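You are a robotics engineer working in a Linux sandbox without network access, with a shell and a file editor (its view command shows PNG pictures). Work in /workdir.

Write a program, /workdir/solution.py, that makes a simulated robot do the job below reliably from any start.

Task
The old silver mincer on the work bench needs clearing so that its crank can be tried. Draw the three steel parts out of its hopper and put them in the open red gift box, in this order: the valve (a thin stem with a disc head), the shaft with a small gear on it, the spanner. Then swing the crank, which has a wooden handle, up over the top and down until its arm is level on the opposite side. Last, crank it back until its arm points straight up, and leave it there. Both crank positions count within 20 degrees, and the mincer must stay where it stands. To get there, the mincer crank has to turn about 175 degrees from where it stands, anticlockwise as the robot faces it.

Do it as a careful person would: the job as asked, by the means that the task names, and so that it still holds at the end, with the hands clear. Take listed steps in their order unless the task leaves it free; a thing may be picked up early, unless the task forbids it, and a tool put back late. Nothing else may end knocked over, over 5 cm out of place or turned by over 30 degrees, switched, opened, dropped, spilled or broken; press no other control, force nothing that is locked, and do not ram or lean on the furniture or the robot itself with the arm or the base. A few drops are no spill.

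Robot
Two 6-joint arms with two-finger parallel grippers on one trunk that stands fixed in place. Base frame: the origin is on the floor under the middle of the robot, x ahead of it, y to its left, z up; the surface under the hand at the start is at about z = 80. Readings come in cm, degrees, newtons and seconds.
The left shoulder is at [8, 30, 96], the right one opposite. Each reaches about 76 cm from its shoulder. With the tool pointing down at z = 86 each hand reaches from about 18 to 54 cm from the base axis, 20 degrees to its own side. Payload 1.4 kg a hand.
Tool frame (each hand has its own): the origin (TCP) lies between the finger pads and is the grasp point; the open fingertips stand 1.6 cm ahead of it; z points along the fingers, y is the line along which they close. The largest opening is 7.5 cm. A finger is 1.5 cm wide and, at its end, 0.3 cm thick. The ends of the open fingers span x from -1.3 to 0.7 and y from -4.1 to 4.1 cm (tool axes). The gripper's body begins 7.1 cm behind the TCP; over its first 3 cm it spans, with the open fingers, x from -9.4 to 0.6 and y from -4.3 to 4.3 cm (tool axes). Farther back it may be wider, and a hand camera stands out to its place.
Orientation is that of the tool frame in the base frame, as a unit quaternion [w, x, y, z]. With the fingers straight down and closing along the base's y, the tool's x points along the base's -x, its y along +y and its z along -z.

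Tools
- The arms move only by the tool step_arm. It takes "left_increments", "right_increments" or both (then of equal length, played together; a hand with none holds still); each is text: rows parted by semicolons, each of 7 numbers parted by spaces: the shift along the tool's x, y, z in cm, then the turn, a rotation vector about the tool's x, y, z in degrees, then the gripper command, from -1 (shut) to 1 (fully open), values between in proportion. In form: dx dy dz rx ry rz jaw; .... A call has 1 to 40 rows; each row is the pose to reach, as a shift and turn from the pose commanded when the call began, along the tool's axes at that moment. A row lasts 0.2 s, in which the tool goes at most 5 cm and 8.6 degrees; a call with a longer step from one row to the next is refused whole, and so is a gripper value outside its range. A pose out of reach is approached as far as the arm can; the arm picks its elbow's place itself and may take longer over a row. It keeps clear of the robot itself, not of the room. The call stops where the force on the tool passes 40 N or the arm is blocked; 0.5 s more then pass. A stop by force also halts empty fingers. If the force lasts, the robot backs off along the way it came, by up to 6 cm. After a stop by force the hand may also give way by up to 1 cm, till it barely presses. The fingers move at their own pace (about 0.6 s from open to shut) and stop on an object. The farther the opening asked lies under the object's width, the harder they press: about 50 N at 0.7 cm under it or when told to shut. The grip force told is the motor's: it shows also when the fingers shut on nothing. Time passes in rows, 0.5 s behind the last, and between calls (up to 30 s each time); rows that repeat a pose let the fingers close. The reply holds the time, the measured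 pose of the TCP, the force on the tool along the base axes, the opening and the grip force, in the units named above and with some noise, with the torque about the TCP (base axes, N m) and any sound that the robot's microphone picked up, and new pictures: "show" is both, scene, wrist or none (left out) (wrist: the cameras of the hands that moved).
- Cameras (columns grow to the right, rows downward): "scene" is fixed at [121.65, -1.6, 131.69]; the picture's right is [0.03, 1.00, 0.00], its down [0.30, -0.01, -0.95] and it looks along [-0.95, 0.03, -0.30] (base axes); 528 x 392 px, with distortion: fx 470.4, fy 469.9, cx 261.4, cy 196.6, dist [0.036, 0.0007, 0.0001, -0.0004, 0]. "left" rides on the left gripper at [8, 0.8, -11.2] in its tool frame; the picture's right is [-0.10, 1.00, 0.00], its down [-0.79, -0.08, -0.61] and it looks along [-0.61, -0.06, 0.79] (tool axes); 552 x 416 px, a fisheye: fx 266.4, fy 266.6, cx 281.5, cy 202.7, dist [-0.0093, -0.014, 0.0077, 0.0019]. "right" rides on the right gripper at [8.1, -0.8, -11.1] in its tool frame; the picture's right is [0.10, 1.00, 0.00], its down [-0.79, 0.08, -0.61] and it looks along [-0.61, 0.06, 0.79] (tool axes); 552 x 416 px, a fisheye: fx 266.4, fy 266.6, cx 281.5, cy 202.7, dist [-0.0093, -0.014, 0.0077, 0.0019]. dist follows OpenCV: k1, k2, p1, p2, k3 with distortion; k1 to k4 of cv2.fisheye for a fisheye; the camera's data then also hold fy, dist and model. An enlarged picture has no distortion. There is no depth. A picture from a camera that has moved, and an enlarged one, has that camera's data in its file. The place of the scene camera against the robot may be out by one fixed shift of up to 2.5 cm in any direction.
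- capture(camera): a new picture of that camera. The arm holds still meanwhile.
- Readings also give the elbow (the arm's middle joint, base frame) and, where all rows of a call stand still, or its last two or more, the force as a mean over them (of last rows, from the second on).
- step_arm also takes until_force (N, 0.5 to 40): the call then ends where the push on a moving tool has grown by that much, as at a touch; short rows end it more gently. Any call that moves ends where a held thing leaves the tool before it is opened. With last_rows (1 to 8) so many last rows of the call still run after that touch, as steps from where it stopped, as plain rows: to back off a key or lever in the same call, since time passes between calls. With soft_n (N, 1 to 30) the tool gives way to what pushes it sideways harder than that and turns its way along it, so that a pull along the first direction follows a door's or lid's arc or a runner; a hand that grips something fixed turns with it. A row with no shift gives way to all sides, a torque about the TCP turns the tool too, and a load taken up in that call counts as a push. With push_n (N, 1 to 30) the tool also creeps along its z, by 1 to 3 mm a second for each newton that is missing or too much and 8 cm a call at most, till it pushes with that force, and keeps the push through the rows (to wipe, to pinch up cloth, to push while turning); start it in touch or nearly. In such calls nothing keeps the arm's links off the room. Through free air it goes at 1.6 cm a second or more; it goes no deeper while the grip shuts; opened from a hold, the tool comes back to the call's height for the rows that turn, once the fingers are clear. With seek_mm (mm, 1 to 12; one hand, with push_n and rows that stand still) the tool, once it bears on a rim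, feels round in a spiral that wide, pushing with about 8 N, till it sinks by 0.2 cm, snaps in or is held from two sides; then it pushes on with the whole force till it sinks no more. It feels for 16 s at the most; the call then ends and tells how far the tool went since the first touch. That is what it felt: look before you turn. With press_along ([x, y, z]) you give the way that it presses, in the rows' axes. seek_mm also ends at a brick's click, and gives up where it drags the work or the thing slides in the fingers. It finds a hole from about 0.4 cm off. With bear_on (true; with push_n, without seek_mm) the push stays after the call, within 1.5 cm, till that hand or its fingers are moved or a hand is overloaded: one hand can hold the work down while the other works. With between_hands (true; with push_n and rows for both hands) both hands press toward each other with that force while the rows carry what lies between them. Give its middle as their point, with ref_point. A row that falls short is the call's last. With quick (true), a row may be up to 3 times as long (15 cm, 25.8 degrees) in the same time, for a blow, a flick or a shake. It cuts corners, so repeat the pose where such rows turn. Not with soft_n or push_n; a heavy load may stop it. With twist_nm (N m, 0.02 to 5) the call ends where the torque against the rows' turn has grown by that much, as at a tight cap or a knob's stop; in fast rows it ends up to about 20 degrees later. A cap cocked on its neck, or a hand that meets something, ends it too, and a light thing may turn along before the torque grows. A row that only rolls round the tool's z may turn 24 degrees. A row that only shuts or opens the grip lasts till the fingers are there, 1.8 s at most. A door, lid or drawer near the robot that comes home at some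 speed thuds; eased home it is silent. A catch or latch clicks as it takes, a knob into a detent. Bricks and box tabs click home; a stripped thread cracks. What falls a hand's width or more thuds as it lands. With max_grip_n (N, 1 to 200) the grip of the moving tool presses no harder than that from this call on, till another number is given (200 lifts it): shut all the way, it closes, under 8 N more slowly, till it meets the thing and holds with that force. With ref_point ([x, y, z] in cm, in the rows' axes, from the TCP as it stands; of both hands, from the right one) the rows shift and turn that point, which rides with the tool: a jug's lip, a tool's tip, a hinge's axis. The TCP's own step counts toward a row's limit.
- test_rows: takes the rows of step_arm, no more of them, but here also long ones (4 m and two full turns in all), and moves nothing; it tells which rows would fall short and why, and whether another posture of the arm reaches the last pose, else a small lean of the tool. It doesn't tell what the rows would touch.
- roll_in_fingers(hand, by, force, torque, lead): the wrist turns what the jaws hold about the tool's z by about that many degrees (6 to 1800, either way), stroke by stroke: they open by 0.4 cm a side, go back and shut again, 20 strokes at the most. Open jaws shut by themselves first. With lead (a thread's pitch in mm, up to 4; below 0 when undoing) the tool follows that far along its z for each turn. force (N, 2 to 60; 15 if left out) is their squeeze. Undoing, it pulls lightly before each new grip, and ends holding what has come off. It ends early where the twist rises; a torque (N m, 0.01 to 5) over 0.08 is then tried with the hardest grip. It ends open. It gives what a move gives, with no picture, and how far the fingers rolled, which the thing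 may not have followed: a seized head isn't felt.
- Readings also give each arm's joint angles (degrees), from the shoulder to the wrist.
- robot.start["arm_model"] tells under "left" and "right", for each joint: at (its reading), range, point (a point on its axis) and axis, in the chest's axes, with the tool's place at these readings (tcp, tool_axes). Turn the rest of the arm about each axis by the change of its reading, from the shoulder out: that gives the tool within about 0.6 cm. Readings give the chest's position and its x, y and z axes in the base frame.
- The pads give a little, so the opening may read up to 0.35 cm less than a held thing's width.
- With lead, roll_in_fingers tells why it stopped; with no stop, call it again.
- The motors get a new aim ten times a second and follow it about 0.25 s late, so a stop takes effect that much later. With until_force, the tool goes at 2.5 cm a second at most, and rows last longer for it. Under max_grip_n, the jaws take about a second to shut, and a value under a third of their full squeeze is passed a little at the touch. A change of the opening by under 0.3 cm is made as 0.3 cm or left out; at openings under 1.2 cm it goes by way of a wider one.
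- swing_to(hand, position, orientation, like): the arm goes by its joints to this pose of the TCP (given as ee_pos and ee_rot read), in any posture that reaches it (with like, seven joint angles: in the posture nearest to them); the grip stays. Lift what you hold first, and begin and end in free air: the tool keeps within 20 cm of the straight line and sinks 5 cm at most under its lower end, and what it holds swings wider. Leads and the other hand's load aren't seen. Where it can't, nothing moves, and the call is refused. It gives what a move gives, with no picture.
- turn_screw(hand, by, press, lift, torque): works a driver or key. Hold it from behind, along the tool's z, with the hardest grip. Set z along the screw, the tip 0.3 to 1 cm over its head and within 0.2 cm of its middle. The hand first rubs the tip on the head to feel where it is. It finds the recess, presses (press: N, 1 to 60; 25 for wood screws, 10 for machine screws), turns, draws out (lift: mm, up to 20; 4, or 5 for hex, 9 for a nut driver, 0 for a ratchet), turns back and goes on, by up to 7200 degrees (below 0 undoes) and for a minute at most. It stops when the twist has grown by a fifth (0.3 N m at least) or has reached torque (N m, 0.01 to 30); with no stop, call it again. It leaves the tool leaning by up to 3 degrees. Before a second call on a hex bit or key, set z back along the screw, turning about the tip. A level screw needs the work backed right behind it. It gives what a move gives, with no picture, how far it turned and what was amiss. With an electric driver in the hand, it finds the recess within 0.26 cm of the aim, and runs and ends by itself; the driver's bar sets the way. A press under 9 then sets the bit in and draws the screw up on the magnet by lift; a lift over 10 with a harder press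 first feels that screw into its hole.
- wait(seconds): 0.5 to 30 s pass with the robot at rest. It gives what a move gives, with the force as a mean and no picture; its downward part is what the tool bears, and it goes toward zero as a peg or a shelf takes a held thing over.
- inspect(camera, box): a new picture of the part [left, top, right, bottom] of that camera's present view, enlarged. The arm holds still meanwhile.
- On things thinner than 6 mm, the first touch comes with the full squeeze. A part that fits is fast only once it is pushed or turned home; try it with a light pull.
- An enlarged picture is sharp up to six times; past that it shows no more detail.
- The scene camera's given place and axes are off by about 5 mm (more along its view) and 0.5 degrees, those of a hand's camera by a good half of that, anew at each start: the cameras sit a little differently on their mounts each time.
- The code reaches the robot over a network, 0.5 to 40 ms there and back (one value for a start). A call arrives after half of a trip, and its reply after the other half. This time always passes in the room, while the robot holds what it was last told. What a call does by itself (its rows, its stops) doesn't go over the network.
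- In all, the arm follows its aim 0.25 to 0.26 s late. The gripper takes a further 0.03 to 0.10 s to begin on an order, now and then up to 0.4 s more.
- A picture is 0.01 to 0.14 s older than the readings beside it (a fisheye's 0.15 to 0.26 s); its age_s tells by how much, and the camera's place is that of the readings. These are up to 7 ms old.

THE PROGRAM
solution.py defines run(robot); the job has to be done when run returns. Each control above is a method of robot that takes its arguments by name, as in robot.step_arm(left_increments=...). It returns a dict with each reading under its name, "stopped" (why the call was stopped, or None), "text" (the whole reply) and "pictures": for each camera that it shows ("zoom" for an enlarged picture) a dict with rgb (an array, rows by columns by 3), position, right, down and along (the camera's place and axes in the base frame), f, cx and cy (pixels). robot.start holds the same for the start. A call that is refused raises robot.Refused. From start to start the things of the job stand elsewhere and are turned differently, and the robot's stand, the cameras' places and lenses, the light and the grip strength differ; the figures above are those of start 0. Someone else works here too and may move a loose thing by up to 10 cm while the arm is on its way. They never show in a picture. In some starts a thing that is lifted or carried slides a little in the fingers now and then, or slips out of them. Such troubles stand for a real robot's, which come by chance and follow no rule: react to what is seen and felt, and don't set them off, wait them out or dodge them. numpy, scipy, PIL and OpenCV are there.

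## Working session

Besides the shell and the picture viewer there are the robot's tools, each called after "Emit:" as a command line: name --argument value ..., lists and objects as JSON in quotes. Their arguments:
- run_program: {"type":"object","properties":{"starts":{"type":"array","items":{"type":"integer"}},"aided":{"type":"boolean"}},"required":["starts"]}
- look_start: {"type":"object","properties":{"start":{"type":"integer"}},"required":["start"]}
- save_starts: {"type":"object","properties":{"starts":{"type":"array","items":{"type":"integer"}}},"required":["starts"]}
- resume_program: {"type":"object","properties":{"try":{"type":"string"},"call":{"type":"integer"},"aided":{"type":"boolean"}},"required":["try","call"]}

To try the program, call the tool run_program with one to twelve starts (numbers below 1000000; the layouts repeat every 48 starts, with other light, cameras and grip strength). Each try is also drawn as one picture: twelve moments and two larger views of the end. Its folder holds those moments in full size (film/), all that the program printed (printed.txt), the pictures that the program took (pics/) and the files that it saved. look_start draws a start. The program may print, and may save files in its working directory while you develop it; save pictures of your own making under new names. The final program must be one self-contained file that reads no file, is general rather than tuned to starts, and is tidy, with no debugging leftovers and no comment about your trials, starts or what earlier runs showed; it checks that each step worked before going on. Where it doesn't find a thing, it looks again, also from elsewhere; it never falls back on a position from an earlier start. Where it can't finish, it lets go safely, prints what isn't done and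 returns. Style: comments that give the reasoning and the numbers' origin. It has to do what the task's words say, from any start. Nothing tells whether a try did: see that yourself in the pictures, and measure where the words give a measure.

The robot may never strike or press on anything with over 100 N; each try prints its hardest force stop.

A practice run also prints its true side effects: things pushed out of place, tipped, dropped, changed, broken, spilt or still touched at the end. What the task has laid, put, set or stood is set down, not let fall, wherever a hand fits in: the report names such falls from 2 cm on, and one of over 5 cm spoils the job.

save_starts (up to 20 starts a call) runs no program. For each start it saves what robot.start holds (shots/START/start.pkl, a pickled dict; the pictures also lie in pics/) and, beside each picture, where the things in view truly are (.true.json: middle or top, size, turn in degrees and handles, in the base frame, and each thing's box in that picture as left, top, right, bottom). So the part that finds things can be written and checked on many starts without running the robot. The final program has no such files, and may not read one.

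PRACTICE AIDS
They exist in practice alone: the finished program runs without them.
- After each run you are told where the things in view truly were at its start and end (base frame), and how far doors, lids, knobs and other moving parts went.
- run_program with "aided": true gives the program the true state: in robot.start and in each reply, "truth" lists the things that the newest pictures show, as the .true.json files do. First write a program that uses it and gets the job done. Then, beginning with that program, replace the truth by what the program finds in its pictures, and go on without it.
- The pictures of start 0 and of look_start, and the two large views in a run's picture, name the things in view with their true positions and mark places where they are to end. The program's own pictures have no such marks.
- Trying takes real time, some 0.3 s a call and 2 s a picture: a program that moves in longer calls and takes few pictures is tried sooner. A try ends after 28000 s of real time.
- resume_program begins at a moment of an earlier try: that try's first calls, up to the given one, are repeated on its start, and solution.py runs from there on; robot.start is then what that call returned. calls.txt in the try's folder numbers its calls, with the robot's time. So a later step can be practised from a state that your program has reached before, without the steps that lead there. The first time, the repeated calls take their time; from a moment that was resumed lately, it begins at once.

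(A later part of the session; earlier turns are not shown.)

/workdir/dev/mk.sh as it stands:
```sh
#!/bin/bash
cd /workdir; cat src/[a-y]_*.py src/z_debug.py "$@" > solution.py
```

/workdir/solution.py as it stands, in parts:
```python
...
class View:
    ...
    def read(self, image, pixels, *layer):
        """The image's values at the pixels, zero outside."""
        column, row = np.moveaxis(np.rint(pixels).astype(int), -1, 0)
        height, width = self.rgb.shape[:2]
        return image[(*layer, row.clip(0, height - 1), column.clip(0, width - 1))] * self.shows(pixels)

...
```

```bash
cd /workdir; cat src/f_scene.py
```

```text
# ------------------------------------------------------------------- looking

# In the mincer's frame: where the hands look at it from, 6 cm or more before the handle's sweep.
LEFT_POST = pose([-16, 12, 14], pointing(-30, 52))
RIGHT_POST = pose([-16, -14, 16], pointing(30, 52))


def redness(view):
    """The pixels of the gift box's paper; the bench's orange wood has more green than that."""
    red, rest = view.rgb[..., 0].astype(float), view.rgb[..., 1:].max(2).astype(float)
    return (red - rest > 0.55 * red) & (red > 45)


def box_agreement(view, red, boxes, screens):
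    """For each pose of the box, the pixels of its outer walls that are red, less those that aren't and less the
    red ones in its opening, which tells it from shut red things; and the red share of its walls."""
    across, up = np.meshgrid(np.linspace(-5.6, 5.6, 7), np.linspace(1, 8.7, 5))
    wall = np.stack([BOX_HALF + 0 * up, across, up], -1).reshape(-1, 3)
    opening = np.stack([across, 1.4 * (up - 4.85), BOX_HEIGHT + 0 * up], -1).reshape(-1, 3)
    turns = [rot(Z, turn) for turn in (0, 90, 180, 270)]
    points = np.vstack([wall @ R.T for R in turns] + [opening])
    normals = np.repeat([R @ X for R in turns] + [Z], len(wall), axis=0)
    is_wall = normals[:, 2] == 0
    points = points @ boxes[:, :3, :3].transpose(0, 2, 1) + boxes[:, None, :3, 3]
    sight = view.eye - points
    area = np.maximum(((normals @ boxes[:, :3, :3].transpose(0, 2, 1)) * sight).sum(2), 0) / norm(sight, axis=2) ** 3
    pixels = view.project(points)
    area *= view.read(view.open_pixels(screens), pixels)
    seen_red = area * view.read(red, pixels)
    good, whole = seen_red[:, is_wall].sum(1), area[:, is_wall].sum(1)
    return good - 0.7 * (whole - good) - seen_red[:, ~is_wall].sum(1), good / (whole + 1e-9)


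def loose_poses(middles, axes, away):
    """A part's poses from its middles and axes, with its x about along away."""
    sides = unit(np.cross(axes, away))
    T = np.tile(np.eye(4), (len(middles), 1, 1))
    T[:, :3] = np.stack([np.cross(sides, axes), sides, axes, middles], -1)
    return T


def lying_poses(part, half, rng):
    """Random poses of a part that lies on a level square, half cm to each side of the origin."""
    count, slope = 400 * half ** 2, np.radians(part.slope)
    middles = np.c_[rng.uniform(-half, half, (count, 2)), np.full(count, part.rests_at)]
    axes = np.cos(slope) * unit(rng.normal(size=(count, 3)) * [1, 1, 0]) + np.sin(slope) * Z
    return loose_poses(middles, axes, -Z)


def leaning_poses(part, eye, rng, count=60000):
    """Random poses, in the mincer's frame, of a part that has fallen back into the hopper: its tail beside or
    on the sockets, its shank through the mouth and in half of them against the rim."""
    angles, shares = rng.uniform(0, 2 * np.pi, (2, count)), np.sqrt(rng.uniform(0, 1, (2, count)))
    tails = in_oval(THROAT, angles[0], 0.3, shares[0]) + rng.uniform(-0.7, 3, (count, 1)) * Z
    axes = unit(in_oval(MOUTH, angles[1], 0.6, np.minimum(1.4 * shares[1], 1)) - tails)
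    roll = rng.normal(size=(count, 3)) * (part is SPANNER)  # the other parts look alike from all sides
    return loose_poses(tails - part.shape.corners[:, 2].min() * axes, axes, unit(tails - eye) + 0.7 * roll)


class Scene:
    """Where the things are believed to be, and the ways to look for them."""

    def __init__(self, robot):
        self.belief, self.rng = Belief(), np.random.default_rng(0)
        self.left, self.right = (Arm(robot, side, self.belief) for side in ("left", "right"))
        self.belief.reset("crank", CRANK_AT_REST, 1)
        self.seats = {part: part.seat for part in PARTS}  # the parts in the hopper, in the mincer's frame
        self.laid = {}  # the parts in the box, in its frame
        self.part = self.anchor = self.nominal = None

    def mincer(self):
        return self.belief.standing("mincer")

    def box(self):
        return self.belief.standing("box")

    def angle(self):
        return self.belief["crank"][0]

    def crank(self):
        return self.mincer() @ crank_turn(self.angle())

    def track(self, part, anchor, nominal, shift, turn):
        """Follows a part from now on, at the pose nominal in the frame that the function anchor gives.
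        It may be shifted and turned from there by so much along and about that frame's axes."""
        self.part, self.anchor, self.nominal = part, anchor, nominal
        self.belief.reset("part", 0, [*shift, *turn])

    def track_loose(self, part, T, shift=(1, 1, 0.1), turn=(1, 1, 5)):
        self.track(part, lambda: pose(T[:3, 3]), pose(R=T[:3, :3]), shift, turn)

    def part_pose(self):
        shift, turn = np.split(self.belief["part"], 2)
        return self.anchor() @ pose(shift, rot(turn, norm(turn))) @ self.nominal

    def mincer_pieces(self, crank=True, without=None):
        """The mincer with the parts that are in it, in its own frame."""
        parts = [piece for part, seat in self.seats.items() if part is not without for piece in placed(seat, part.bare)]
        return BODY + parts + (placed(crank_turn(self.angle()), CRANK) if crank else [])

    def mincer_screen(self, **choice):
        return Shape(self.mincer_pieces(**choice) + FOOT), self.mincer()

    def obstacles(self, without=None):
        mincer = self.mincer_pieces(without=without) + FOOT
        return Shape(placed(self.mincer(), mincer) + [apply(self.box(), BOX.corners)])

    # The mincer and its crank

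    def see_mincer(self, arm, view, crank=False, **options):
        """Without the crank as a rule, which may have turned. The body mirrors the bench, so its outline is faint."""
        return arm.sight(view, Shape(self.mincer_pieces(crank)), self.mincer, HOPPER_TOP, good=0.2, **options)

    def check_mincer(self):
        """Tells whether the mincer is about where it was."""
        arm = self.left
        arm.move(self.mincer() @ LEFT_POST)
        self.belief.loosen("mincer", [0.5, 0.5, 0, 2])
        view = arm.look(apply(self.mincer(), np.vstack(self.mincer_pieces(crank=False))), 4)
        return self.see_mincer(arm, view, draws=8000)

    def find_mincer(self):
        """Searches all of the bench that both arms reach, from one place after another."""
        arm, shape = self.left, Shape(self.mincer_pieces())
        for position, heading in (([40, 17, 110], -20), ([40, 4, 112], -12), ([41, 28, 110], -35)):
            arm.move(pose(position, pointing(heading, 43)))
            view = arm.look()
            guess = pose([60, 5, BENCH + PIVOT_HEIGHT])
            centre = apply(guess, HOPPER_TOP)
            doubt = spread([7, 7, 0.3], [0.1, 0.1, 4], centre) + spread(0.7, 3, centre, arm.pose[:3, 3])
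            match = fit(view, shape, guess, centre, doubt, [arm.screen()], draws=40000, finalists=16)
            if match.quality > 0.2:
                self.belief.stand("mincer", match.pose, BENCH + PIVOT_HEIGHT, 3, 4)
                if self.see_mincer(arm, view, crank=True, draws=12000) and self.check_mincer():
                    # The hands rest over the bench from now on, so that nothing can slip to the floor.
                    self.left.rest[0, 3] = self.right.rest[0, 3] = self.mincer()[0, 3] - 14
                    return
        raise Trouble("the mincer isn't found")

    def see_crank(self, arm, view):
        return arm.sight(view, Shape(CRANK), self.crank, CRANK_MIDDLE, [self.mincer_screen(crank=False)], good=0.25)

    def find_crank(self, arm):
        """Only friction holds the crank, and a jolt lets it sink. So it is looked for near its last angle,
        and failing that at all angles that the bench leaves it."""
        view, shape, screens = arm.look(), Shape(CRANK), [arm.screen(), self.mincer_screen(crank=False)]

        def score(angle):
            T = self.mincer() @ crank_turn(angle)
            centre = apply(T, CRANK_MIDDLE)
            doubt = spread(0.4, 1, centre) + spread(0, [4, 0, 0], centre, T[:3, 3], T[:3, :3])
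            return fit(view, shape, T, centre, doubt, screens, draws=600, finalists=2).score

        last = self.angle()
        for angles in (last + np.arange(-24, 25, 8), np.arange(-30, 211, 8)):
            self.belief.reset("crank", max(angles, key=score), 5)
            if self.see_crank(arm, view):
                return
        self.belief.reset("crank", last, 5)
        raise Trouble("the crank isn't found")

    # The gift box

    def see_box(self, view):
        return self.right.sight(view, BOX, self.box, 6 * Z, [self.mincer_screen()], good=0.4)

    def check_box(self):
        """Someone may have moved the box. Tells whether it is about where it was."""
        arm = self.right
        self.belief.loosen("box", [1.2, 1.2, 0, 5])
        view = arm.look()
        if not self.see_box(view):
            return False
        if norm(apply(self.crank(), [-5, -CRANK_RADIUS, 0]) - apply(self.box(), BOX_HEIGHT * Z)) < 16:
            self.belief.loosen("crank", 1)  # the hand has to pass close by the handle
            self.see_crank(arm, view)
        return True

    def search_box(self):
        """Tries the box at all places near something red that is in the right arm's reach."""
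        arm = self.right
        view = arm.look()
        red = redness(view)
        spots = view.on_level(np.argwhere(red)[:, ::-1], BENCH + BOX_HEIGHT / 2)
        spots = spots[norm(spots - arm.base, axis=1) < 85, :2]
        spots, counts = np.unique((spots / 3).round() * 3, axis=0, return_counts=True)
        grid = np.array([spot for spot in product(np.arange(20, 90, 1.5), np.arange(-80, 30, 1.5))
                         if (norm(spots[counts > 10] - spot, axis=1) < 8).any()])
        if not len(grid):
            return False
        boxes = np.array([pose([x, y, BENCH], R) for R in [rot(Z, turn) for turn in range(0, 90, 10)] for x, y in grid])
        agreement, share = box_agreement(view, red, boxes, [arm.screen(), self.mincer_screen()])
        self.belief.stand("box", boxes[agreement.argmax()], BENCH, 2, 6)
        return share[agreement.argmax()] > 0.55 and self.see_box(view)

    def find_box(self):
        for position, heading in (([40, -30, 108], 0), ([42, -16, 110], -10), ([40, -42, 108], 15)):
            self.right.move(pose(position, pointing(heading, 34)))
            if self.search_box():
                return
        raise Trouble("the gift box isn't found")

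    # The part that is tracked

    def see_seated(self, arm):
        """Looks at the hopper and then at the part in it. A part that is missed there has to be searched for."""
        part = self.part
        around = [apply(each.seat, np.vstack(each.bare)) for each in PARTS] + [HOPPER_TOP + [[0, 5, -3], [0, -5, -3]]]
        view = arm.look(apply(self.mincer(), np.vstack(around + [apply(self.seats[part], part.head_at * Z)])))
        if not self.see_mincer(arm, view):
            raise Trouble("the mincer isn't where it was")
        if not arm.sight(view, Shape(part.bare), self.part_pose, part.head_at * Z,
                         [self.mincer_screen(without=part)], draws=1000, finalists=4):
            del self.seats[part]
            raise Trouble("the %s isn't where it was in the hopper" % part.name)

    def close_up(self, arm):
        return arm.look(apply(self.part_pose(), self.part.shape.corners), 2.5)

    def see_loose(self, arm, **options):
        screens = [self.mincer_screen(), (BOX, self.box())]
        return arm.sight(self.close_up(arm), self.part.shape, self.part_pose, 0 * Z, screens, **options)

    def see_held(self, arm, other):
        """Looks at the part between the hands. The other hand's fingertips show where that hand truly is."""
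        view = arm.look(np.vstack([apply(self.part_pose(), self.part.shape.corners), other.pose[:3, 3]]), 2.5)
        if other.laden:  # the long edges of the fingers alone could be matched anywhere along them
            whole = fingertips(other.width, placed(inv(other.pose) @ self.part_pose(), self.part.shape.pieces))
            arm.sight(view, whole, lambda: other.pose, 0 * Z, faults=(0.3, 1.5))
        arm.sight(view, fingertips(other.width), lambda: other.pose, 0 * Z, [(self.part.shape, self.part_pose())])
        return arm.sight(view, self.part.shape, self.part_pose, 0 * Z, [other.screen()])

    def see_near_end(self):
        """The direction in which the right camera sees the nearer end of the part in its hand. It sees the part
        nearly end on, which is too little to measure it by but shows well whether it has slid."""
        arm, view, T = self.right, self.close_up(self.right), self.part_pose()
        doubt = spread([0.6, 0.1, 0.3], [1.5, 8, 1.5], arm.pose[:3, 3], axes=arm.pose[:3, :3])
        match = fit(view, self.part.shape, T, arm.pose[:3, 3], doubt, [arm.screen()])
        return unit(min(apply(inv(view.pose) @ match.pose, [5 * Z, -5 * Z]), key=norm))

    # A part that has fallen

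    def over_box(self):
        return np.abs((inv(self.box()) @ self.part_pose())[:2, 3]).max() < BOX_HALF

    def search_part(self, arm, part, poses, shift, turn):
        """Looks for a part at many poses, from which it may be shifted and turned by so much, and checks the best
        fit, either way round, in a picture of its own. The part is tracked there if it is found."""
        def best_fit(view, guesses, **options):
            return max((fit(view, part.shape, T, T[:3, 3], spread(shift, turn, T[:3, 3]), screens, **options)
                        for T in guesses), key=Match.distinctness)

        screens = [arm.screen(), self.mincer_screen(), (BOX, self.box())]
        view = arm.look(poses[::20, :3, 3], 5)
        T = best_fit(view, likeliest(view, part.shape, poses, screens), draws=600, finalists=3).pose
        best = best_fit(arm.look(apply(T, part.shape.corners), 2.5), [T, pose(T[:3, 3], rot(Z, 180) @ T[:3, :3])])
        if best.distinctness() < 0.16:  # parts reach 0.2 to 0.35, clutter 0.1
            return False
        self.track_loose(part, best.pose, shift, turn)
        if self.over_box():
            self.laid[part] = inv(self.box()) @ best.pose
        return True

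    def search_level(self, arm, part, frame, half):
        """Looks for a part that lies within a square, half cm to each side of a frame's origin."""
        return self.search_part(arm, part, frame @ lying_poses(part, half, self.rng), (0.8, 0.8, 0.1), (1.5, 1.5, 5))

    def search_floor(self, part):
        """Looks for a part in the box, from where the right hand stands over it."""
        return self.search_level(self.right, part, shifted(self.box(), (BOX_FLOOR + 0.3) * Z), 5)

    def search_box_for(self, part):
        arm, middle = self.right, apply(self.box(), 18 * Z)  # the hand passes 3 cm over the crank there
        for tilt in range(15, 50, 5):
            over = pose(middle, pointing(bearing(arm.base, middle), tilt))
            if arm.slack(over) > 0.3:
                arm.follow(arm.way_back(over)[::-1] + [over])
                found = self.search_floor(part)
                arm.withdraw()
                return found
        return False

    def search_bench(self, arm, spot, part):
        """Looks at the bench about a spot, as steeply as the arm can from above the parts in the hopper.
        Each tilt has the distance that puts the spot 20 degrees off the camera's axis, clear of the fingers."""
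        heading = bearing(arm.base, spot)
        for tilt, distance in ((10, 10), (20, 16), (30, 24), (38, 33)):
            above = pose(spot + 28 * Z - distance * rot(Z, heading) @ X, pointing(heading, tilt))
            if arm.slack(above) > 0.3:
                arm.move(above)
                found = self.search_level(arm, part, pose(spot), 12)
                arm.move(arm.rest)
                return found
        return False

    def search_hopper(self, part):
        """Looks for a part that stands in the hopper at any lean, its tail among the sockets. One view can't
        tell that lean, so both hands look. The part gets a new seat."""
        left, right = self.left, self.right
        left.move(self.mincer() @ LEFT_POST)
        poses = self.mincer() @ leaning_poses(part, apply(LEFT_POST, left.lens.eye), self.rng)
        found = self.search_part(left, part, poses, (1, 1, 1), (8, 8, 8)) and self.see_loose(left)
        if found:
            right.move(self.mincer() @ RIGHT_POST)
            found = self.see_loose(right)
            right.move(right.rest)
        left.move(left.rest)
        if found:
            self.seats[part] = inv(self.mincer()) @ self.part_pose()
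        return found

    def find_part(self, part):
        """Searches the hopper, the box and the bench for a part, beginning near where it was last known to be."""
        last, over_box = self.part_pose()[:3, 3], self.over_box()
        places = [(norm(apply(self.mincer(), HOPPER_TOP)[:2] - last[:2]), self.search_hopper),
                  (0 if over_box else 30, self.search_box_for)]
        for x, y in product(self.mincer()[0, 3] + np.array([-12, 6]), range(-48, 43, 18)):
            spot = np.array([x, y, BENCH])
            for rank, arm in enumerate(sorted((self.left, self.right), key=lambda arm: norm(spot - arm.base))):
                places.append((norm(spot[:2] - last[:2]) + 10 * rank, partial(self.search_bench, arm, spot)))
        if any(search(part) for _, search in sorted(places, key=lambda place: place[0])):
            return
        if not over_box:
            raise Trouble("the %s isn't found" % part.name)
        # It fell over the opening and lies nowhere else, so the near wall or the other parts hide it.
        self.laid[part] = inv(self.box()) @ self.part_pose()
```

```bash
cd /workdir; cat src/g_job.py; cat src/z_debug.py
```

```text
# ----------------------------------------------------------------------- job

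TRIES = 6  # for each step
LIGHT = 12  # N: a grip that lifts the crank, yet lets its handle turn between the pads


def pinch(angle):
    """The right hand on the handle, in the mincer's frame. The box's rim may be right under the handle, so the
    fingertips end no lower than that, and come down steeply enough for the camera to clear the rim. As the handle
    rises, the hand rolls with it and tilts toward level, which keeps it in reach."""
    R = rot(X, np.interp(angle, [6, 50], [0, -30])) @ pointing(0, np.interp(angle, [-15, 6, 50], [30, 48, 66]))
    return backed(pose(apply(crank_turn(angle), [-5.5, -CRANK_RADIUS, 0]), R), 0.3)


def cage(angle):
    """The left hand's fingers to both sides of the handle, along it. Past the top the hand tilts down a little,
    or the wrist would be at its limit."""
    T = crank_turn(angle) @ pose([-6.2, -CRANK_RADIUS + 1, 0], rot(X, 90) @ pointing(0, 90))
    return pose(T[:3, 3], rot(Y, np.interp(angle, [90, 180], [0, 17])) @ T[:3, :3])


class Job(Scene):
    """The left hand draws each part by its head, as only it can reach them all along their sockets. It gives the
    part to the right hand, which takes it by the waist and so can lay it flat in the box. Then the right hand
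    lifts the crank into the left one's reach, and that one turns it."""

    def __init__(self, robot):
        super().__init__(robot)
        self.refusal = robot.Refused
        self.unsure = True  # whether everything has to be looked for anew
        self.squarely = False  # whether the part is held as the hand-over or the box needs it
        self.near_end = None  # see_near_end as it was when the part in the right hand was measured
        self.caged = False  # whether the handle is between the left fingers

    def persist(self, step):
        """Does a step; after any trouble, frees the hands, looks around and tries again. Tells whether it's done."""
        for _ in range(TRIES):
            try:
                if self.unsure:
                    self.survey()
                step()
                return True
            except (Trouble, self.refusal) as trouble:
                print("Trouble:", trouble)
                self.unsure = True
        return False

    def survey(self):
        """Takes the hands to their places of rest, and finds the mincer, its crank and the box."""
        arms = sorted((self.left, self.right), key=lambda arm: arm.laden)
        if self.part and not arms[1].laden:
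            self.track_loose(self.part, self.part_pose())  # a part that was lost doesn't go along with the hand
        self.caged, self.near_end = False, None
        for arm in arms:
            arm.withdraw()
        if not (self.belief["mincer"].any() and self.check_mincer()):
            self.find_mincer()
        self.find_crank(self.left)
        self.left.move(self.left.rest)
        if len(self.laid) < len(PARTS):
            self.find_box()
            self.see_mincer(self.right, self.right.look(), crank=True)  # ties the right arm to the left one's findings
        self.unsure = False

    def give_up(self):
        """Lays down what a hand still carries, and takes both hands away."""
        for arm in sorted((self.left, self.right), key=lambda arm: arm.laden):
            try:
                arm.withdraw()
                if arm.laden:
                    self.set_down(arm)
            except (Trouble, self.refusal) as trouble:
                print("Trouble:", trouble)

    # The parts

    def clear(self, part):
        """Takes a part from wherever it is into the box."""
        for _ in range(10):
            if part in self.laid:
                return
            if (self.left.laden or self.right.laden) and not self.squarely:
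                self.set_down(self.left if self.left.laden else self.right)
            elif self.right.laden:
                self.lay(part)
            elif self.left.laden:
                self.hand_over(part)
            elif part in self.seats:
                self.draw(part)
            else:
                self.find_part(part)
                if part not in self.laid and part not in self.seats:
                    self.pick_up(part)
        raise Trouble("the %s can't be brought into the box" % part.name)

    def carry(self, arm, hold):
        """From now on the part goes with the hand. The pads fix it across; along and between them it may be off."""
        arm.laden = True
        self.track(self.part, lambda: arm.pose, inv(hold), [0.4, 0.05, 0.3], [1, 6, 2])

    def reach_for(self, arms, plan, opening):
        """Brings the first hand for which the function plan finds a grasp of the part to about 9 cm before it.
        Gives that arm and its hold."""
        for arm in arms:
            grasp = plan(arm, self.part, self.part_pose(), self.obstacles(without=self.part))
            if grasp is not None:
                arm.grip(opening)
                arm.follow(arm.way_back(grasp)[:5:-1])
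                return arm, inv(self.part_pose()) @ grasp
        raise Trouble("the %s lies where no hand can take it" % self.part.name)

    def valve_dip(self):
        """The more the fingers dip, and come from the spanner's side by as much, the more pad is under the valve's
        thin rim: 0.8 cm with none, 1.4 cm with 20 degrees. But the arm still has to reach for the pull."""
        pulled = self.mincer() @ VALVE.seat @ pose(5 * Z)
        return next((dip for dip in (20, 15, 10, 5)
                     if self.left.slack(pulled @ pose(R=rot(Z, dip)) @ left_hold(VALVE, dip)) > 0.7), 0)

    def draw(self, part):
        """Takes a part out of the hopper: from its socket, or from where it leans if it has fallen back."""
        seat, opening = self.seats[part], part.head_width + 2.5
        in_socket = seat is part.seat  # a socket leaves its part only a little play, about its mouth
        play = np.array([[0.05, 0.1, 0.15], [2, 1, 1]]) * (1 if in_socket else 4)
        dip = self.valve_dip() if part is VALVE and in_socket else 0
        self.track(part, lambda: self.mincer() @ seat @ pose(-4 * Z), pose(4 * Z, rot(Z, dip)), *play)
        arm, hold = self.left, left_hold(part, dip)
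        if not in_socket:
            arm, hold = self.reach_for((self.left, self.right), hopper_grasp, opening)
        for back in (8, 2.5):
            arm.move(backed(self.part_pose() @ hold, back), within=0.3)
            self.see_seated(arm)
        arm.grip(opening)  # wide open, a finger would brush the next part
        arm.move(self.part_pose() @ hold, step=0.7, within=0.15)
        # A part that is free to turn may also end up held across a thinner side.
        if not arm.shut_on(part.head_width) and (in_socket or not 0.1 < arm.width < part.head_width):
            raise Trouble("the %s hand has missed the %s" % (arm.side, part.name))
        start, T = arm.pose, self.part_pose()
        if in_socket:
            way, forces = T[:3, 2], (2, 2, 2, 3, 3, 4, 4, 5)
        else:  # the pull may be nearly level, and 4 N of that would slide the mincer
            way, forces = way_out(arm, part, T, self.obstacles(without=part)), (1.5, 1.5, 2, 2, 2.5)
        self.ease_out(arm, way, forces)
        del self.seats[part]
        self.squarely = in_socket
        self.carry(arm, hold)
        # It rises by its own length, to pass over the other parts. At a far mincer the hand has to tip up for that.
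        top = shifted(start, 10.5 / way[2] * way)
        top = max((backed(top, back) @ pose(R=rot(Y, -tip)) for back in (0, 2, 4, 6) for tip in (0, 8, 16)),
                  key=lambda T: min(arm.slack(T), 1))
        arm.move(top, step=0.7, within=1.5)
        self.belief.loosen("mincer", [0.2, 0.2, 0, 1])
        arm.move(backed(top, 8))

    def ease_out(self, arm, way, forces):
        """Pulls with one force after another until the part has left its socket, which is under 3 cm deep. A part
        wedges under a side load of over a seventh of the pull, so the pull is kept straight."""
        start, risen = arm.pose, 0
        for force in forces:
            arm.pull([shifted(start, (risen + by) * way) for by in np.arange(0, 1.6, 0.25)], force)
            risen = (arm.pose[:3, 3] - start[:3, 3]) @ way
            if risen > 3.7:
                return
        arm.send([arm.joints])  # no more pull, or the hand would spring up as it lets go
        raise Trouble("the %s sticks in the hopper" % self.part.name)

    def laying(self, part, held, width):
        rods = mincer_rods(self.mincer(), self.angle())
        return Laying(self.right, part, held, width + 1, self.box(), self.laid.values(), rods).best()

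    def choose_hold(self, part):
        """The right hand's hold on the part, and the width there. By the waist, the part is laid flat. Where the
        handle stands over the box and leaves too little room for that, it goes in head first, held by its tail."""
        best, worth = None, -np.inf
        holds = (right_hold(part.waist_at, LEAD), part.waist_width), (right_hold(-4.2, 55), part.tail_width)
        for hold, width in holds:
            merit = self.laying(part, inv(hold), width)[1]
            if merit > worth:
                best, worth = (hold, width), merit
            if worth > 0.6:
                break
        if best is None:
            raise Trouble("there is no way into the box for the " + part.name)
        return best

    def meeting(self):
        """The right tool's pose where the hands meet: over the bench, above the crank and before the hopper."""
        return pose(apply(self.mincer(), [-8, -4, 17]), pointing(45, 90))

    def hand_over(self, part):
        left, right = self.left, self.right
        hold, width = self.choose_hold(part)
        left.move(self.meeting() @ inv(hold) @ inv(self.nominal), within=0.6)
        self.measure_part(lambda: self.see_loose(left))
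        right.grip(4.5)
        right.move(backed(self.part_pose() @ hold, 9))
        right.move(backed(self.part_pose() @ hold, 5), within=0.4)
        self.see_held(right, left)
        right.move(backed(self.part_pose() @ hold, 2.5), within=0.3)
        if not any([self.see_held(left, right), self.see_held(right, left)]):
            raise Trouble("the %s isn't seen between the hands" % part.name)
        right.move(self.part_pose() @ hold, step=0.7, within=0.15)
        if not right.shut_on(width):
            self.belief.loosen("part", [0.5, 0, 0.5, 0, 6, 0])
            raise Trouble("the right hand has missed the " + part.name)
        left.grip(part.head_width + 2.5)
        self.carry(right, hold)
        self.near_end = None
        left.move(backed(left.pose, 6), step=1.5)
        left.grip(7.5)
        self.measure_in_right()

    def measure_part(self, see):
        """Finds a held part with the function see; where that fails, allows for a slide and looks again."""
        if not see():
            self.belief.loosen("part", [1, 0.1, 1, 3, 15, 3])
            if not see():
                raise Trouble("the %s isn't seen in the hand" % self.part.name)

    def measure_in_right(self):
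        """Measures how the right hand holds its part, with the left camera, which sees it from the side."""
        self.measure_part(lambda: self.see_held(self.left, self.right))
        self.near_end = self.see_near_end()
        self.left.move(shifted(self.left.pose, [-2, 10, 2]))

    def show_part(self):
        """Brings the part in the right hand before the left camera, to measure it anew."""
        self.right.move(self.meeting())
        self.left.move(backed(pose(self.part_pose()[:3, 3] + 4 * Z, pointing(-45, 90)), 8))
        self.belief.loosen("part", [0.5, 0, 0.5, 0, 8, 0])
        self.measure_in_right()

    def height(self):
        return self.right.pose[2, 3] - self.box()[2, 3]

    def on_way(self, way, height):
        """The tool's pose on a way into the box, at a height over the bench."""
        return self.box() @ tool_poses(np.array([[np.interp(height, way[:, 2], column) for column in way.T]]))[0]

    def before_way(self, way, up, back):
        top = self.on_way(way, way[-1, 2])
        return shifted(top, up * Z - back * unit((top[:3, 3] - self.right.base) * [1, 1, 0]))

    def come_over_box(self, part):
        """Plans the way into the box and goes to just before it, until a look from there finds the box where
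        the plan had it. Gives that way, or None where there is none."""
        arm = self.right
        for _ in range(5):
            box, (way, _) = self.box(), self.laying(part, inv(arm.pose) @ self.part_pose(), arm.width + 0.2)
            if way is None:
                return None
            if norm(self.before_way(way, 2, 4)[:3, 3] - arm.pose[:3, 3]) > 4:
                arm.move(self.before_way(way, 7, 7))
            arm.move(self.before_way(way, 2, 4), within=0.6)
            if not self.check_box():
                self.find_box()
            elif norm(self.box()[:3, 3] - box[:3, 3]) < 0.8:
                return way
        raise Trouble("the gift box doesn't stay in one place")

    def descend(self, way, to):
        """Goes down the way to a height, or until something holds the hand up. It goes 1.5 cm at a time, so that
        it can't press on the light box with more than a few newtons, and comes back to the way before each."""
        arm, goal = self.right, self.height()
        while goal > to:
            for _ in range(3):
                here = self.on_way(way, self.height())
                if norm(here[:2, 3] - arm.pose[:2, 3]) > 0.3:
                    arm.move(here)
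            goal = max(min(goal, self.height()) - 1.5, to)
            for _ in range(3):
                arm.move(self.on_way(way, goal), step=0.8)
                if self.height() < goal + 0.5:
                    break
            else:
                return

    def lay(self, part):
        """Lays the part in the right hand on the box's floor."""
        arm = self.right
        if self.near_end is None:
            self.show_part()
        way = self.come_over_box(part)
        if way is None:  # not with this hold, so the part has to be taken anew
            self.set_down(arm)
            return
        width, box, top = arm.width, self.box(), way[-1, 2]
        try:
            arm.move(self.on_way(way, top), step=2)
            self.descend(way, top - 4.5)  # to about 1 cm over the rim
            if not self.check_box() or norm(self.box()[:3, 3] - box[:3, 3]) > 1.5:
                raise Trouble("the gift box has moved")
            if norm(self.see_near_end() - self.near_end) > 0.055:  # 0.5 cm at the end's distance of 9 cm
                raise Trouble("the %s has slid in the fingers" % part.name)
            self.descend(way, way[0, 2])
            # It may come to rest on the valve's disc, the highest thing in the box; anything higher is the rim.
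            if apply(inv(self.box()) @ self.part_pose(), part.shape.corners)[:, 2].min() > BOX_FLOOR + 4:
                raise Trouble("the %s is held up over the box's floor" % part.name)
            self.laid[part] = inv(self.box()) @ self.part_pose()
            arm.grip(width + 1.2)
        finally:
            arm.follow([self.on_way(way, height) for height in [*np.arange(self.height() + 1, top, 1.2), top]])
        # The near wall or another part may hide it in the box; then the fingers tell whether it has stayed there.
        if not self.search_floor(part) and arm.shut_on(width):
            del self.laid[part]
            arm.laden = True
            raise Trouble("the %s has come up with the fingers" % part.name)
        arm.move(self.before_way(way, 2, 4))
        arm.grip(7.5)
        arm.move(self.before_way(way, 8, 9))

    def pick_up(self, part):
        """Takes a part from the bench: with the right hand if that can, else with the left one."""
        arm, hold = self.reach_for((self.right, self.left), bench_grasp, part.lying_width + 2)
        for back in (7, 3):
            arm.move(backed(self.part_pose() @ hold, back), step=1.5, within=0.3)
            if not self.see_loose(arm, good=0.22):  # seen end on, the outline is a poor one
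                raise Trouble("the %s isn't seen from close by" % part.name)
        arm.move(backed(self.part_pose() @ hold, 1.2), step=0.6, within=0.2)
        arm.move(backed(self.part_pose() @ hold, -0.5), step=0.6)  # the tips touch the bench with a newton or two
        if not arm.shut_on(part.lying_width):
            raise Trouble("the %s hand has missed the %s" % (arm.side, part.name))
        self.squarely, self.near_end = arm is self.right, None
        self.carry(arm, hold)
        arm.withdraw()

    def set_down(self, arm):
        """Lays the part in a hand on the free bench before the mincer."""
        arm.withdraw()
        place = bench_place(arm, self.part, inv(arm.pose) @ self.part_pose(), self.mincer(), self.right,
                            self.obstacles())
        if place is None:
            raise Trouble("there is no room on the bench for the " + self.part.name)
        arm.follow(arm.way_back(place)[:0:-1])
        arm.move(place, step=0.6, within=0.4)
        self.track_loose(self.part, self.part_pose())
        arm.grip(arm.width + 1.2)
        arm.withdraw()

    # The crank

    def swing(self, arm, hold, to):
        """Takes the hand along the crank's circle, 3 degrees a row. The crank is about where the hand gets to."""
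        def hand_angle():
            _, y, z = apply(inv(self.mincer()), arm.pose[:3, 3])
            return 90 + np.degrees(np.arctan2(y, z))

        start = hand_angle()
        arm.follow([self.mincer() @ hold(angle) for angle in np.linspace(start, to, 2 + int(abs(to - start) / 3))[1:]])
        self.belief.reset("crank", hand_angle(), 3)

    def come_to_handle(self, arm, hold, backs):
        for back in backs:
            arm.move(backed(self.mincer() @ hold(self.angle()), back), within=0.4)
            if not self.see_crank(arm, arm.look()):
                raise Trouble("the crank isn't where it was")
        arm.move(self.mincer() @ hold(self.angle()), step=1, within=0.25)
        if not arm.shut_on(HANDLE_WIDTH, LIGHT):
            raise Trouble("the %s hand has missed the handle" % arm.side)

    def lift_crank(self):
        """The right hand lifts the handle to the angle that both arms reach best. Friction holds it there."""
        left, right = self.left, self.right
        change = max(range(35, 56, 5), key=lambda angle: min(right.slack(backed(self.mincer() @ pinch(angle), 5)),
                                                             left.slack(self.mincer() @ cage(angle - 5))))
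        right.grip(5.5)
        right.move(backed(self.mincer() @ pinch(self.angle()), 12))
        self.come_to_handle(right, pinch, (10, 4))
        self.swing(right, pinch, change)
        right.grip(6)
        right.move(backed(right.pose, 5), step=1.5)
        right.move(shifted(right.pose, [-7, -5, 2]))
        right.move(right.rest)
        self.find_crank(left)

    def cage_handle(self):
        """The left fingers feel for the handle and then stand 0.9 cm off it on both sides. So they turn the crank
        but can't pull the loose mincer along where the hand strays from the circle."""
        arm = self.left
        if not self.check_mincer():
            raise Trouble("the mincer isn't where it was")
        self.find_crank(arm)
        if self.angle() < 25 or arm.slack(self.mincer() @ cage(self.angle())) < 0:
            self.lift_crank()
        self.come_to_handle(arm, cage, (9, 4))
        arm.grip(4.2)
        self.caged = True

    def push_crank(self, goal):
        """Turns the crank to an angle, with a look at least every 45 degrees."""
        if not self.caged:
            self.cage_handle()
        for _ in range(8):
            left_to_go = goal - self.angle()
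            if abs(left_to_go) < 4:
                return
            # The finger that pushes stands 3 degrees behind the hand's middle.
            self.swing(self.left, cage, self.angle() + np.clip(left_to_go, -45, 45) + 3 * np.sign(left_to_go))
            if not self.see_crank(self.left, self.left.look()):
                raise Trouble("the handle has left the fingers")
        raise Trouble("the crank doesn't come to %d degrees" % goal)

    def crank_back(self):
        """Turns the crank upright, and checks from a distance that it stays so."""
        arm = self.left
        self.push_crank(90)
        self.caged = False
        arm.grip(7.5)
        arm.move(backed(arm.pose, 9), step=1.5)
        if not self.check_mincer():
            raise Trouble("the mincer isn't where it was")
        self.find_crank(arm)
        if abs(self.angle() - 90) > 10:  # half of what the task allows
            raise Trouble("the crank hasn't stayed upright")
        arm.move(arm.rest)


def run(robot):
    job = Job(robot)
    steps = [("the %s into the gift box" % part.name, partial(job.clear, part)) for part in PARTS]
    steps += [("the crank over to level", partial(job.push_crank, 180)), ("the crank back to upright", job.crank_back)]
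    for done, (_, step) in enumerate(steps):
        if not job.persist(step):
            job.give_up()
            print("Not done:", "; ".join(name for name, _ in steps[done:]))
            return
    print("Done: the three parts are in the gift box, and the crank has been over and stands upright.")


# ======== development hooks (never part of the final file)
import pickle, time, os, traceback
np.set_printoptions(suppress=True, precision=2, linewidth=170)
_LOG = None; _N = [0]; _KEEP = []
def log(*a):
    global _LOG
    if _LOG is None: _LOG = open('log.txt', 'w')
    print(*a, file=_LOG, flush=True)
def overlay(view, items, flip=True):
    im = view.rgb[..., ::-1].copy()
    for shape, T, col, screens in items:
        m = Match(view, shape, T, np.zeros(3), screens, np.zeros(6)); m.sample(3)
        for u in m.trace()[1]:
            if 0 <= u[0] < im.shape[1] - 1 and 0 <= u[1] < im.shape[0] - 1: im[int(u[1] + .5), int(u[0] + .5)] = col
    return im[::-1, ::-1].copy() if flip else im
_fit = fit
def fit(view, shape, guess, centre, doubt, screens=(), **kw):
    t = time.time(); m = _fit(view, shape, guess, centre, doubt, screens, **kw)
    names = [f.name for f in traceback.extract_stack()[:-1]]
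    if names[-1] == 'score' or kw.get('finalists') == 3: return m
    who = [n for n in names if n not in ('sight', '<listcomp>', '<genexpr>', 'best_fit', '<lambda>')][-1]
    _N[0] += 1
    if who == 'search_part': log('DIST %d %.2f' % (_N[0], m.distinctness()), m.pose[:3, 3])
    log('  fit %d %s q %.2f n %d score %.0f d %s %s chi %.1f (%.1fs)' % (_N[0], who, m.quality, m.count, m.score, m.d[:3], np.degrees(m.d[3:]), m.d @ inv(doubt) @ m.d, time.time() - t))
    if SAVE and who in ('search_part', 'see_loose'): pickle.dump(dict(pose=m.pose, points=m.points, along=m.along, q=m.quality, who=who), open('m%03d.pkl' % _N[0], 'wb'))
    if SAVE:
        im = overlay(view, [(shape, m.pose, (0, 255, 0), screens)])
        cv2.putText(im, '%d %s %.2f' % (_N[0], who, m.quality), (3, 14), 0, .5, (255, 255, 0), 1); cv2.imwrite('f%03d.jpg' % _N[0], im, [1, 93])
    return m
SAVE = __name__ != 'offline'
_send, _move, _look = Arm.send, Arm.move, Arm.look
def send(self, aims, **kw):
    try: ok = _send(self, aims, **kw)
    except Trouble as t: log('STOP', t, self.pose[:3, 3]); raise
    r = self.reply; s = self.side
    snd = [l for l in r['text'].split('\n') if 'sound' in l.lower() or 'heard' in l.lower()]
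    log('    %6.1f %s n%d p %s w %.2f/%.1f g %.0f F %s lead %s %s %s' % (r['clock'], s[0], len(aims), self.pose[:3, 3], self.width, self.opening, r[s + '_grasp_force'], np.array(r[s + '_wrist_force']), self.aim - self.joints, r['stopped'] or '', snd or ''))
    if not ok: log('REACH', [f.name for f in traceback.extract_stack()[-5:-1]], self.joints, [l[-70:] for l in r['text'].split('\n') if 'out of reach' in l])
    if snd: log('HEARD', snd)
    return ok
def move(self, goal, *a, **kw):
    _move(self, goal, *a, **kw); e = nudge_between(goal, self.pose, goal[:3, 3])
    log('  move', self.side, traceback.extract_stack()[-2].name, goal[:3, 3], 'err', e[:3], '%.1f' % np.degrees(norm(e[3:])), 'slack %.1f' % self.slack(goal))
def look(self, *a, **kw):
    v = _look(self, *a, **kw)
    if KEEP:
        _N[0] += 1
        who = [f.name for f in traceback.extract_stack()[:-1] if f.name != 'close_up'][-1]
        pickle.dump(dict(view={k: x for k, x in v.__dict__.items() if k not in ('maps', 'shades')}, hand=self.pose, joints=self.joints, width=self.width, side=self.side, who=who, state=self.belief.state.copy(), truth=_TRUTH.copy(), cov=self.belief.covariance.copy(), arms=_JOB and {a.side: (a.joints, a.width, a.mount, a.laden, a.lens.pose) for a in (_JOB[0].left, _JOB[0].right)}, track=_JOB and _JOB[0].part and (_JOB[0].anchor(), _JOB[0].nominal), job=_JOB and dict(seats={p.name: T for p, T in _JOB[0].seats.items()}, part=_JOB[0].part and _JOB[0].part.name)), open('v%03d.pkl' % _N[0], 'wb'))
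    return v
KEEP = True
_TRUTH, _JOB = {}, []
_init = Job.__init__
def _job_init(self, robot):
    for n in ('capture', 'inspect'):
        def g(_f=getattr(robot, n), **kw):
            r = _f(**kw); _TRUTH.clear(); _TRUTH.update({x['name']: x for x in r.get('truth', []) if x['name'] in ('engine valve', 'pinion shaft', 'old spanner')}); return r
        try: setattr(robot, n, g)
        except Exception: pass
    _init(self, robot); _JOB.append(self)
Job.__init__ = _job_init
Arm.send, Arm.move, Arm.look = send, move, look
def _trace(name, after):
    f = getattr(Job, name)
    def g(self, *a, **kw):
        log('> ' + name, *[getattr(x, 'name', getattr(x, 'side', x if np.ndim(x) < 2 and not callable(x) else '')) for x in a])
        try: r = f(self, *a, **kw)
        except Exception as t: log('TROUBLE in', name, repr(t)); raise
        if after: log('NOTE', name, after(self, r, *a))
        return r
    setattr(Job, name, g)
_held = lambda j, arm: nudge_between(np.eye(4), inv(j.nominal) @ inv(arm.pose) @ j.part_pose(), np.zeros(3)) * [1, 1, 1, 57, 57, 57]
_where = lambda j: '%s at %s axis %s' % (j.part.name, j.part_pose()[:3, 3], j.part_pose()[:3, 2])
for _n, _a in dict(survey=lambda j, r: (j.belief['mincer'], j.angle(), j.belief['box']), draw=None, ease_out=None, hand_over=None, lay=None, pick_up=None, set_down=lambda j, r, a: _where(j), show_part=None,
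        find_part=lambda j, r, p: (_where(j), 'laid' if p in j.laid else 'seated' if p in j.seats else 'bench'), search_hopper=None, search_box_for=None, search_bench=None,
        search_floor=lambda j, r, p: (r, j.laid.get(p, np.eye(4))[:3, 3]), measure_in_right=lambda j, r: _held(j, j.right), laying=lambda j, r, *a: round(r[1], 2),
        see_near_end=lambda j, r: None if j.near_end is None else round(norm(r - j.near_end), 3), descend=lambda j, r, way, to: round(j.height() - to, 1),
        find_crank=lambda j, r, a: round(j.angle(), 1), swing=lambda j, r, a, h, to: (round(to), round(j.angle(), 1)), push_crank=lambda j, r, g: round(j.angle(), 1), lift_crank=None, give_up=None).items(): _trace(_n, _a)
def truth(r, name):
    for x in r.get('truth', []):
        if x['name'] == name and (name != 'gift box' or x['size'][2] > 5): return x
```

```bash
cd /workdir; bash dev/mk.sh; python -c "import ast;ast.parse(open('solution.py').read())"; cat dev/sm.py; ls runs | tail -5; df -h . | tail -1
```

```text
import sys,glob,re,collections
V='-v' in sys.argv; Q='-q' in sys.argv
for pat in [a for a in sys.argv[1:] if a[0]!='-']:
  for run in sorted(glob.glob('/workdir/runs/%s*'%pat)):
    print('==',run.split('/')[-1]); q=collections.defaultdict(list); t=0; notes=collections.defaultdict(list)
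    for l in open(run+'/log.txt'):
        m=re.match(r'  fit (\d+) (\w+) q ([\d.]+) n (\d+).*chi ([\d.]+)',l)
        if m:
            if m[2]!="search_part": q[m[2]].append('%s%s'%(m[3][2:],'(#%s chi%.0f)'%(m[1],float(m[5])) if float(m[3])<.33 or float(m[5])>20 else ''))
            continue
        m=re.match(r'\s+([\d.]+) [lr] n',l)
        if m: t=m[1]; continue
        m=re.match(r'  move (\w+) (\w+) \[(.*?)\] err \[(.*?)\]',l)
        if m:
            if sum(float(x)**2 for x in m[4].split())>(1.6**2): print('  ',t,l.strip()[:120])
            continue
        if l.startswith("DIST"): notes["dist"].append("#%s:%s"%(l.split()[1],l.split()[2][2:])) if float(l.split()[2])>.09 else None; continue
        m=re.match(r'NOTE (laying|see_near_end|descend|find_crank|swing|push_crank|search_floor) (.*)',l)
        if m:
            if m[2]!='None': notes[m[1]].append(re.sub(r'np.float64|, array.*|[()]','',m[2]).replace(', ','>'))
            continue
        if re.match(r'(STOP|TROUBLE|REACH|HEARD|FAULT|NOTE find_part|NOTE set_down|.*Error'+('|NOTE|> )' if V else ')'),l): print('  ',t,l.strip()[:170])
    print('   ',' | '.join('%s %s'%(k,' '.join(v)) for k,v in notes.items()))
    for k,v in q.items():
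        v=v if Q else [x for x in v if '#' in x]
        if v: print('   ',k,' '.join(v))
026_start22
026_start23
026_start45
026_start55
026_start7
/dev/vda        252G  9.3G   72G  12% /
```

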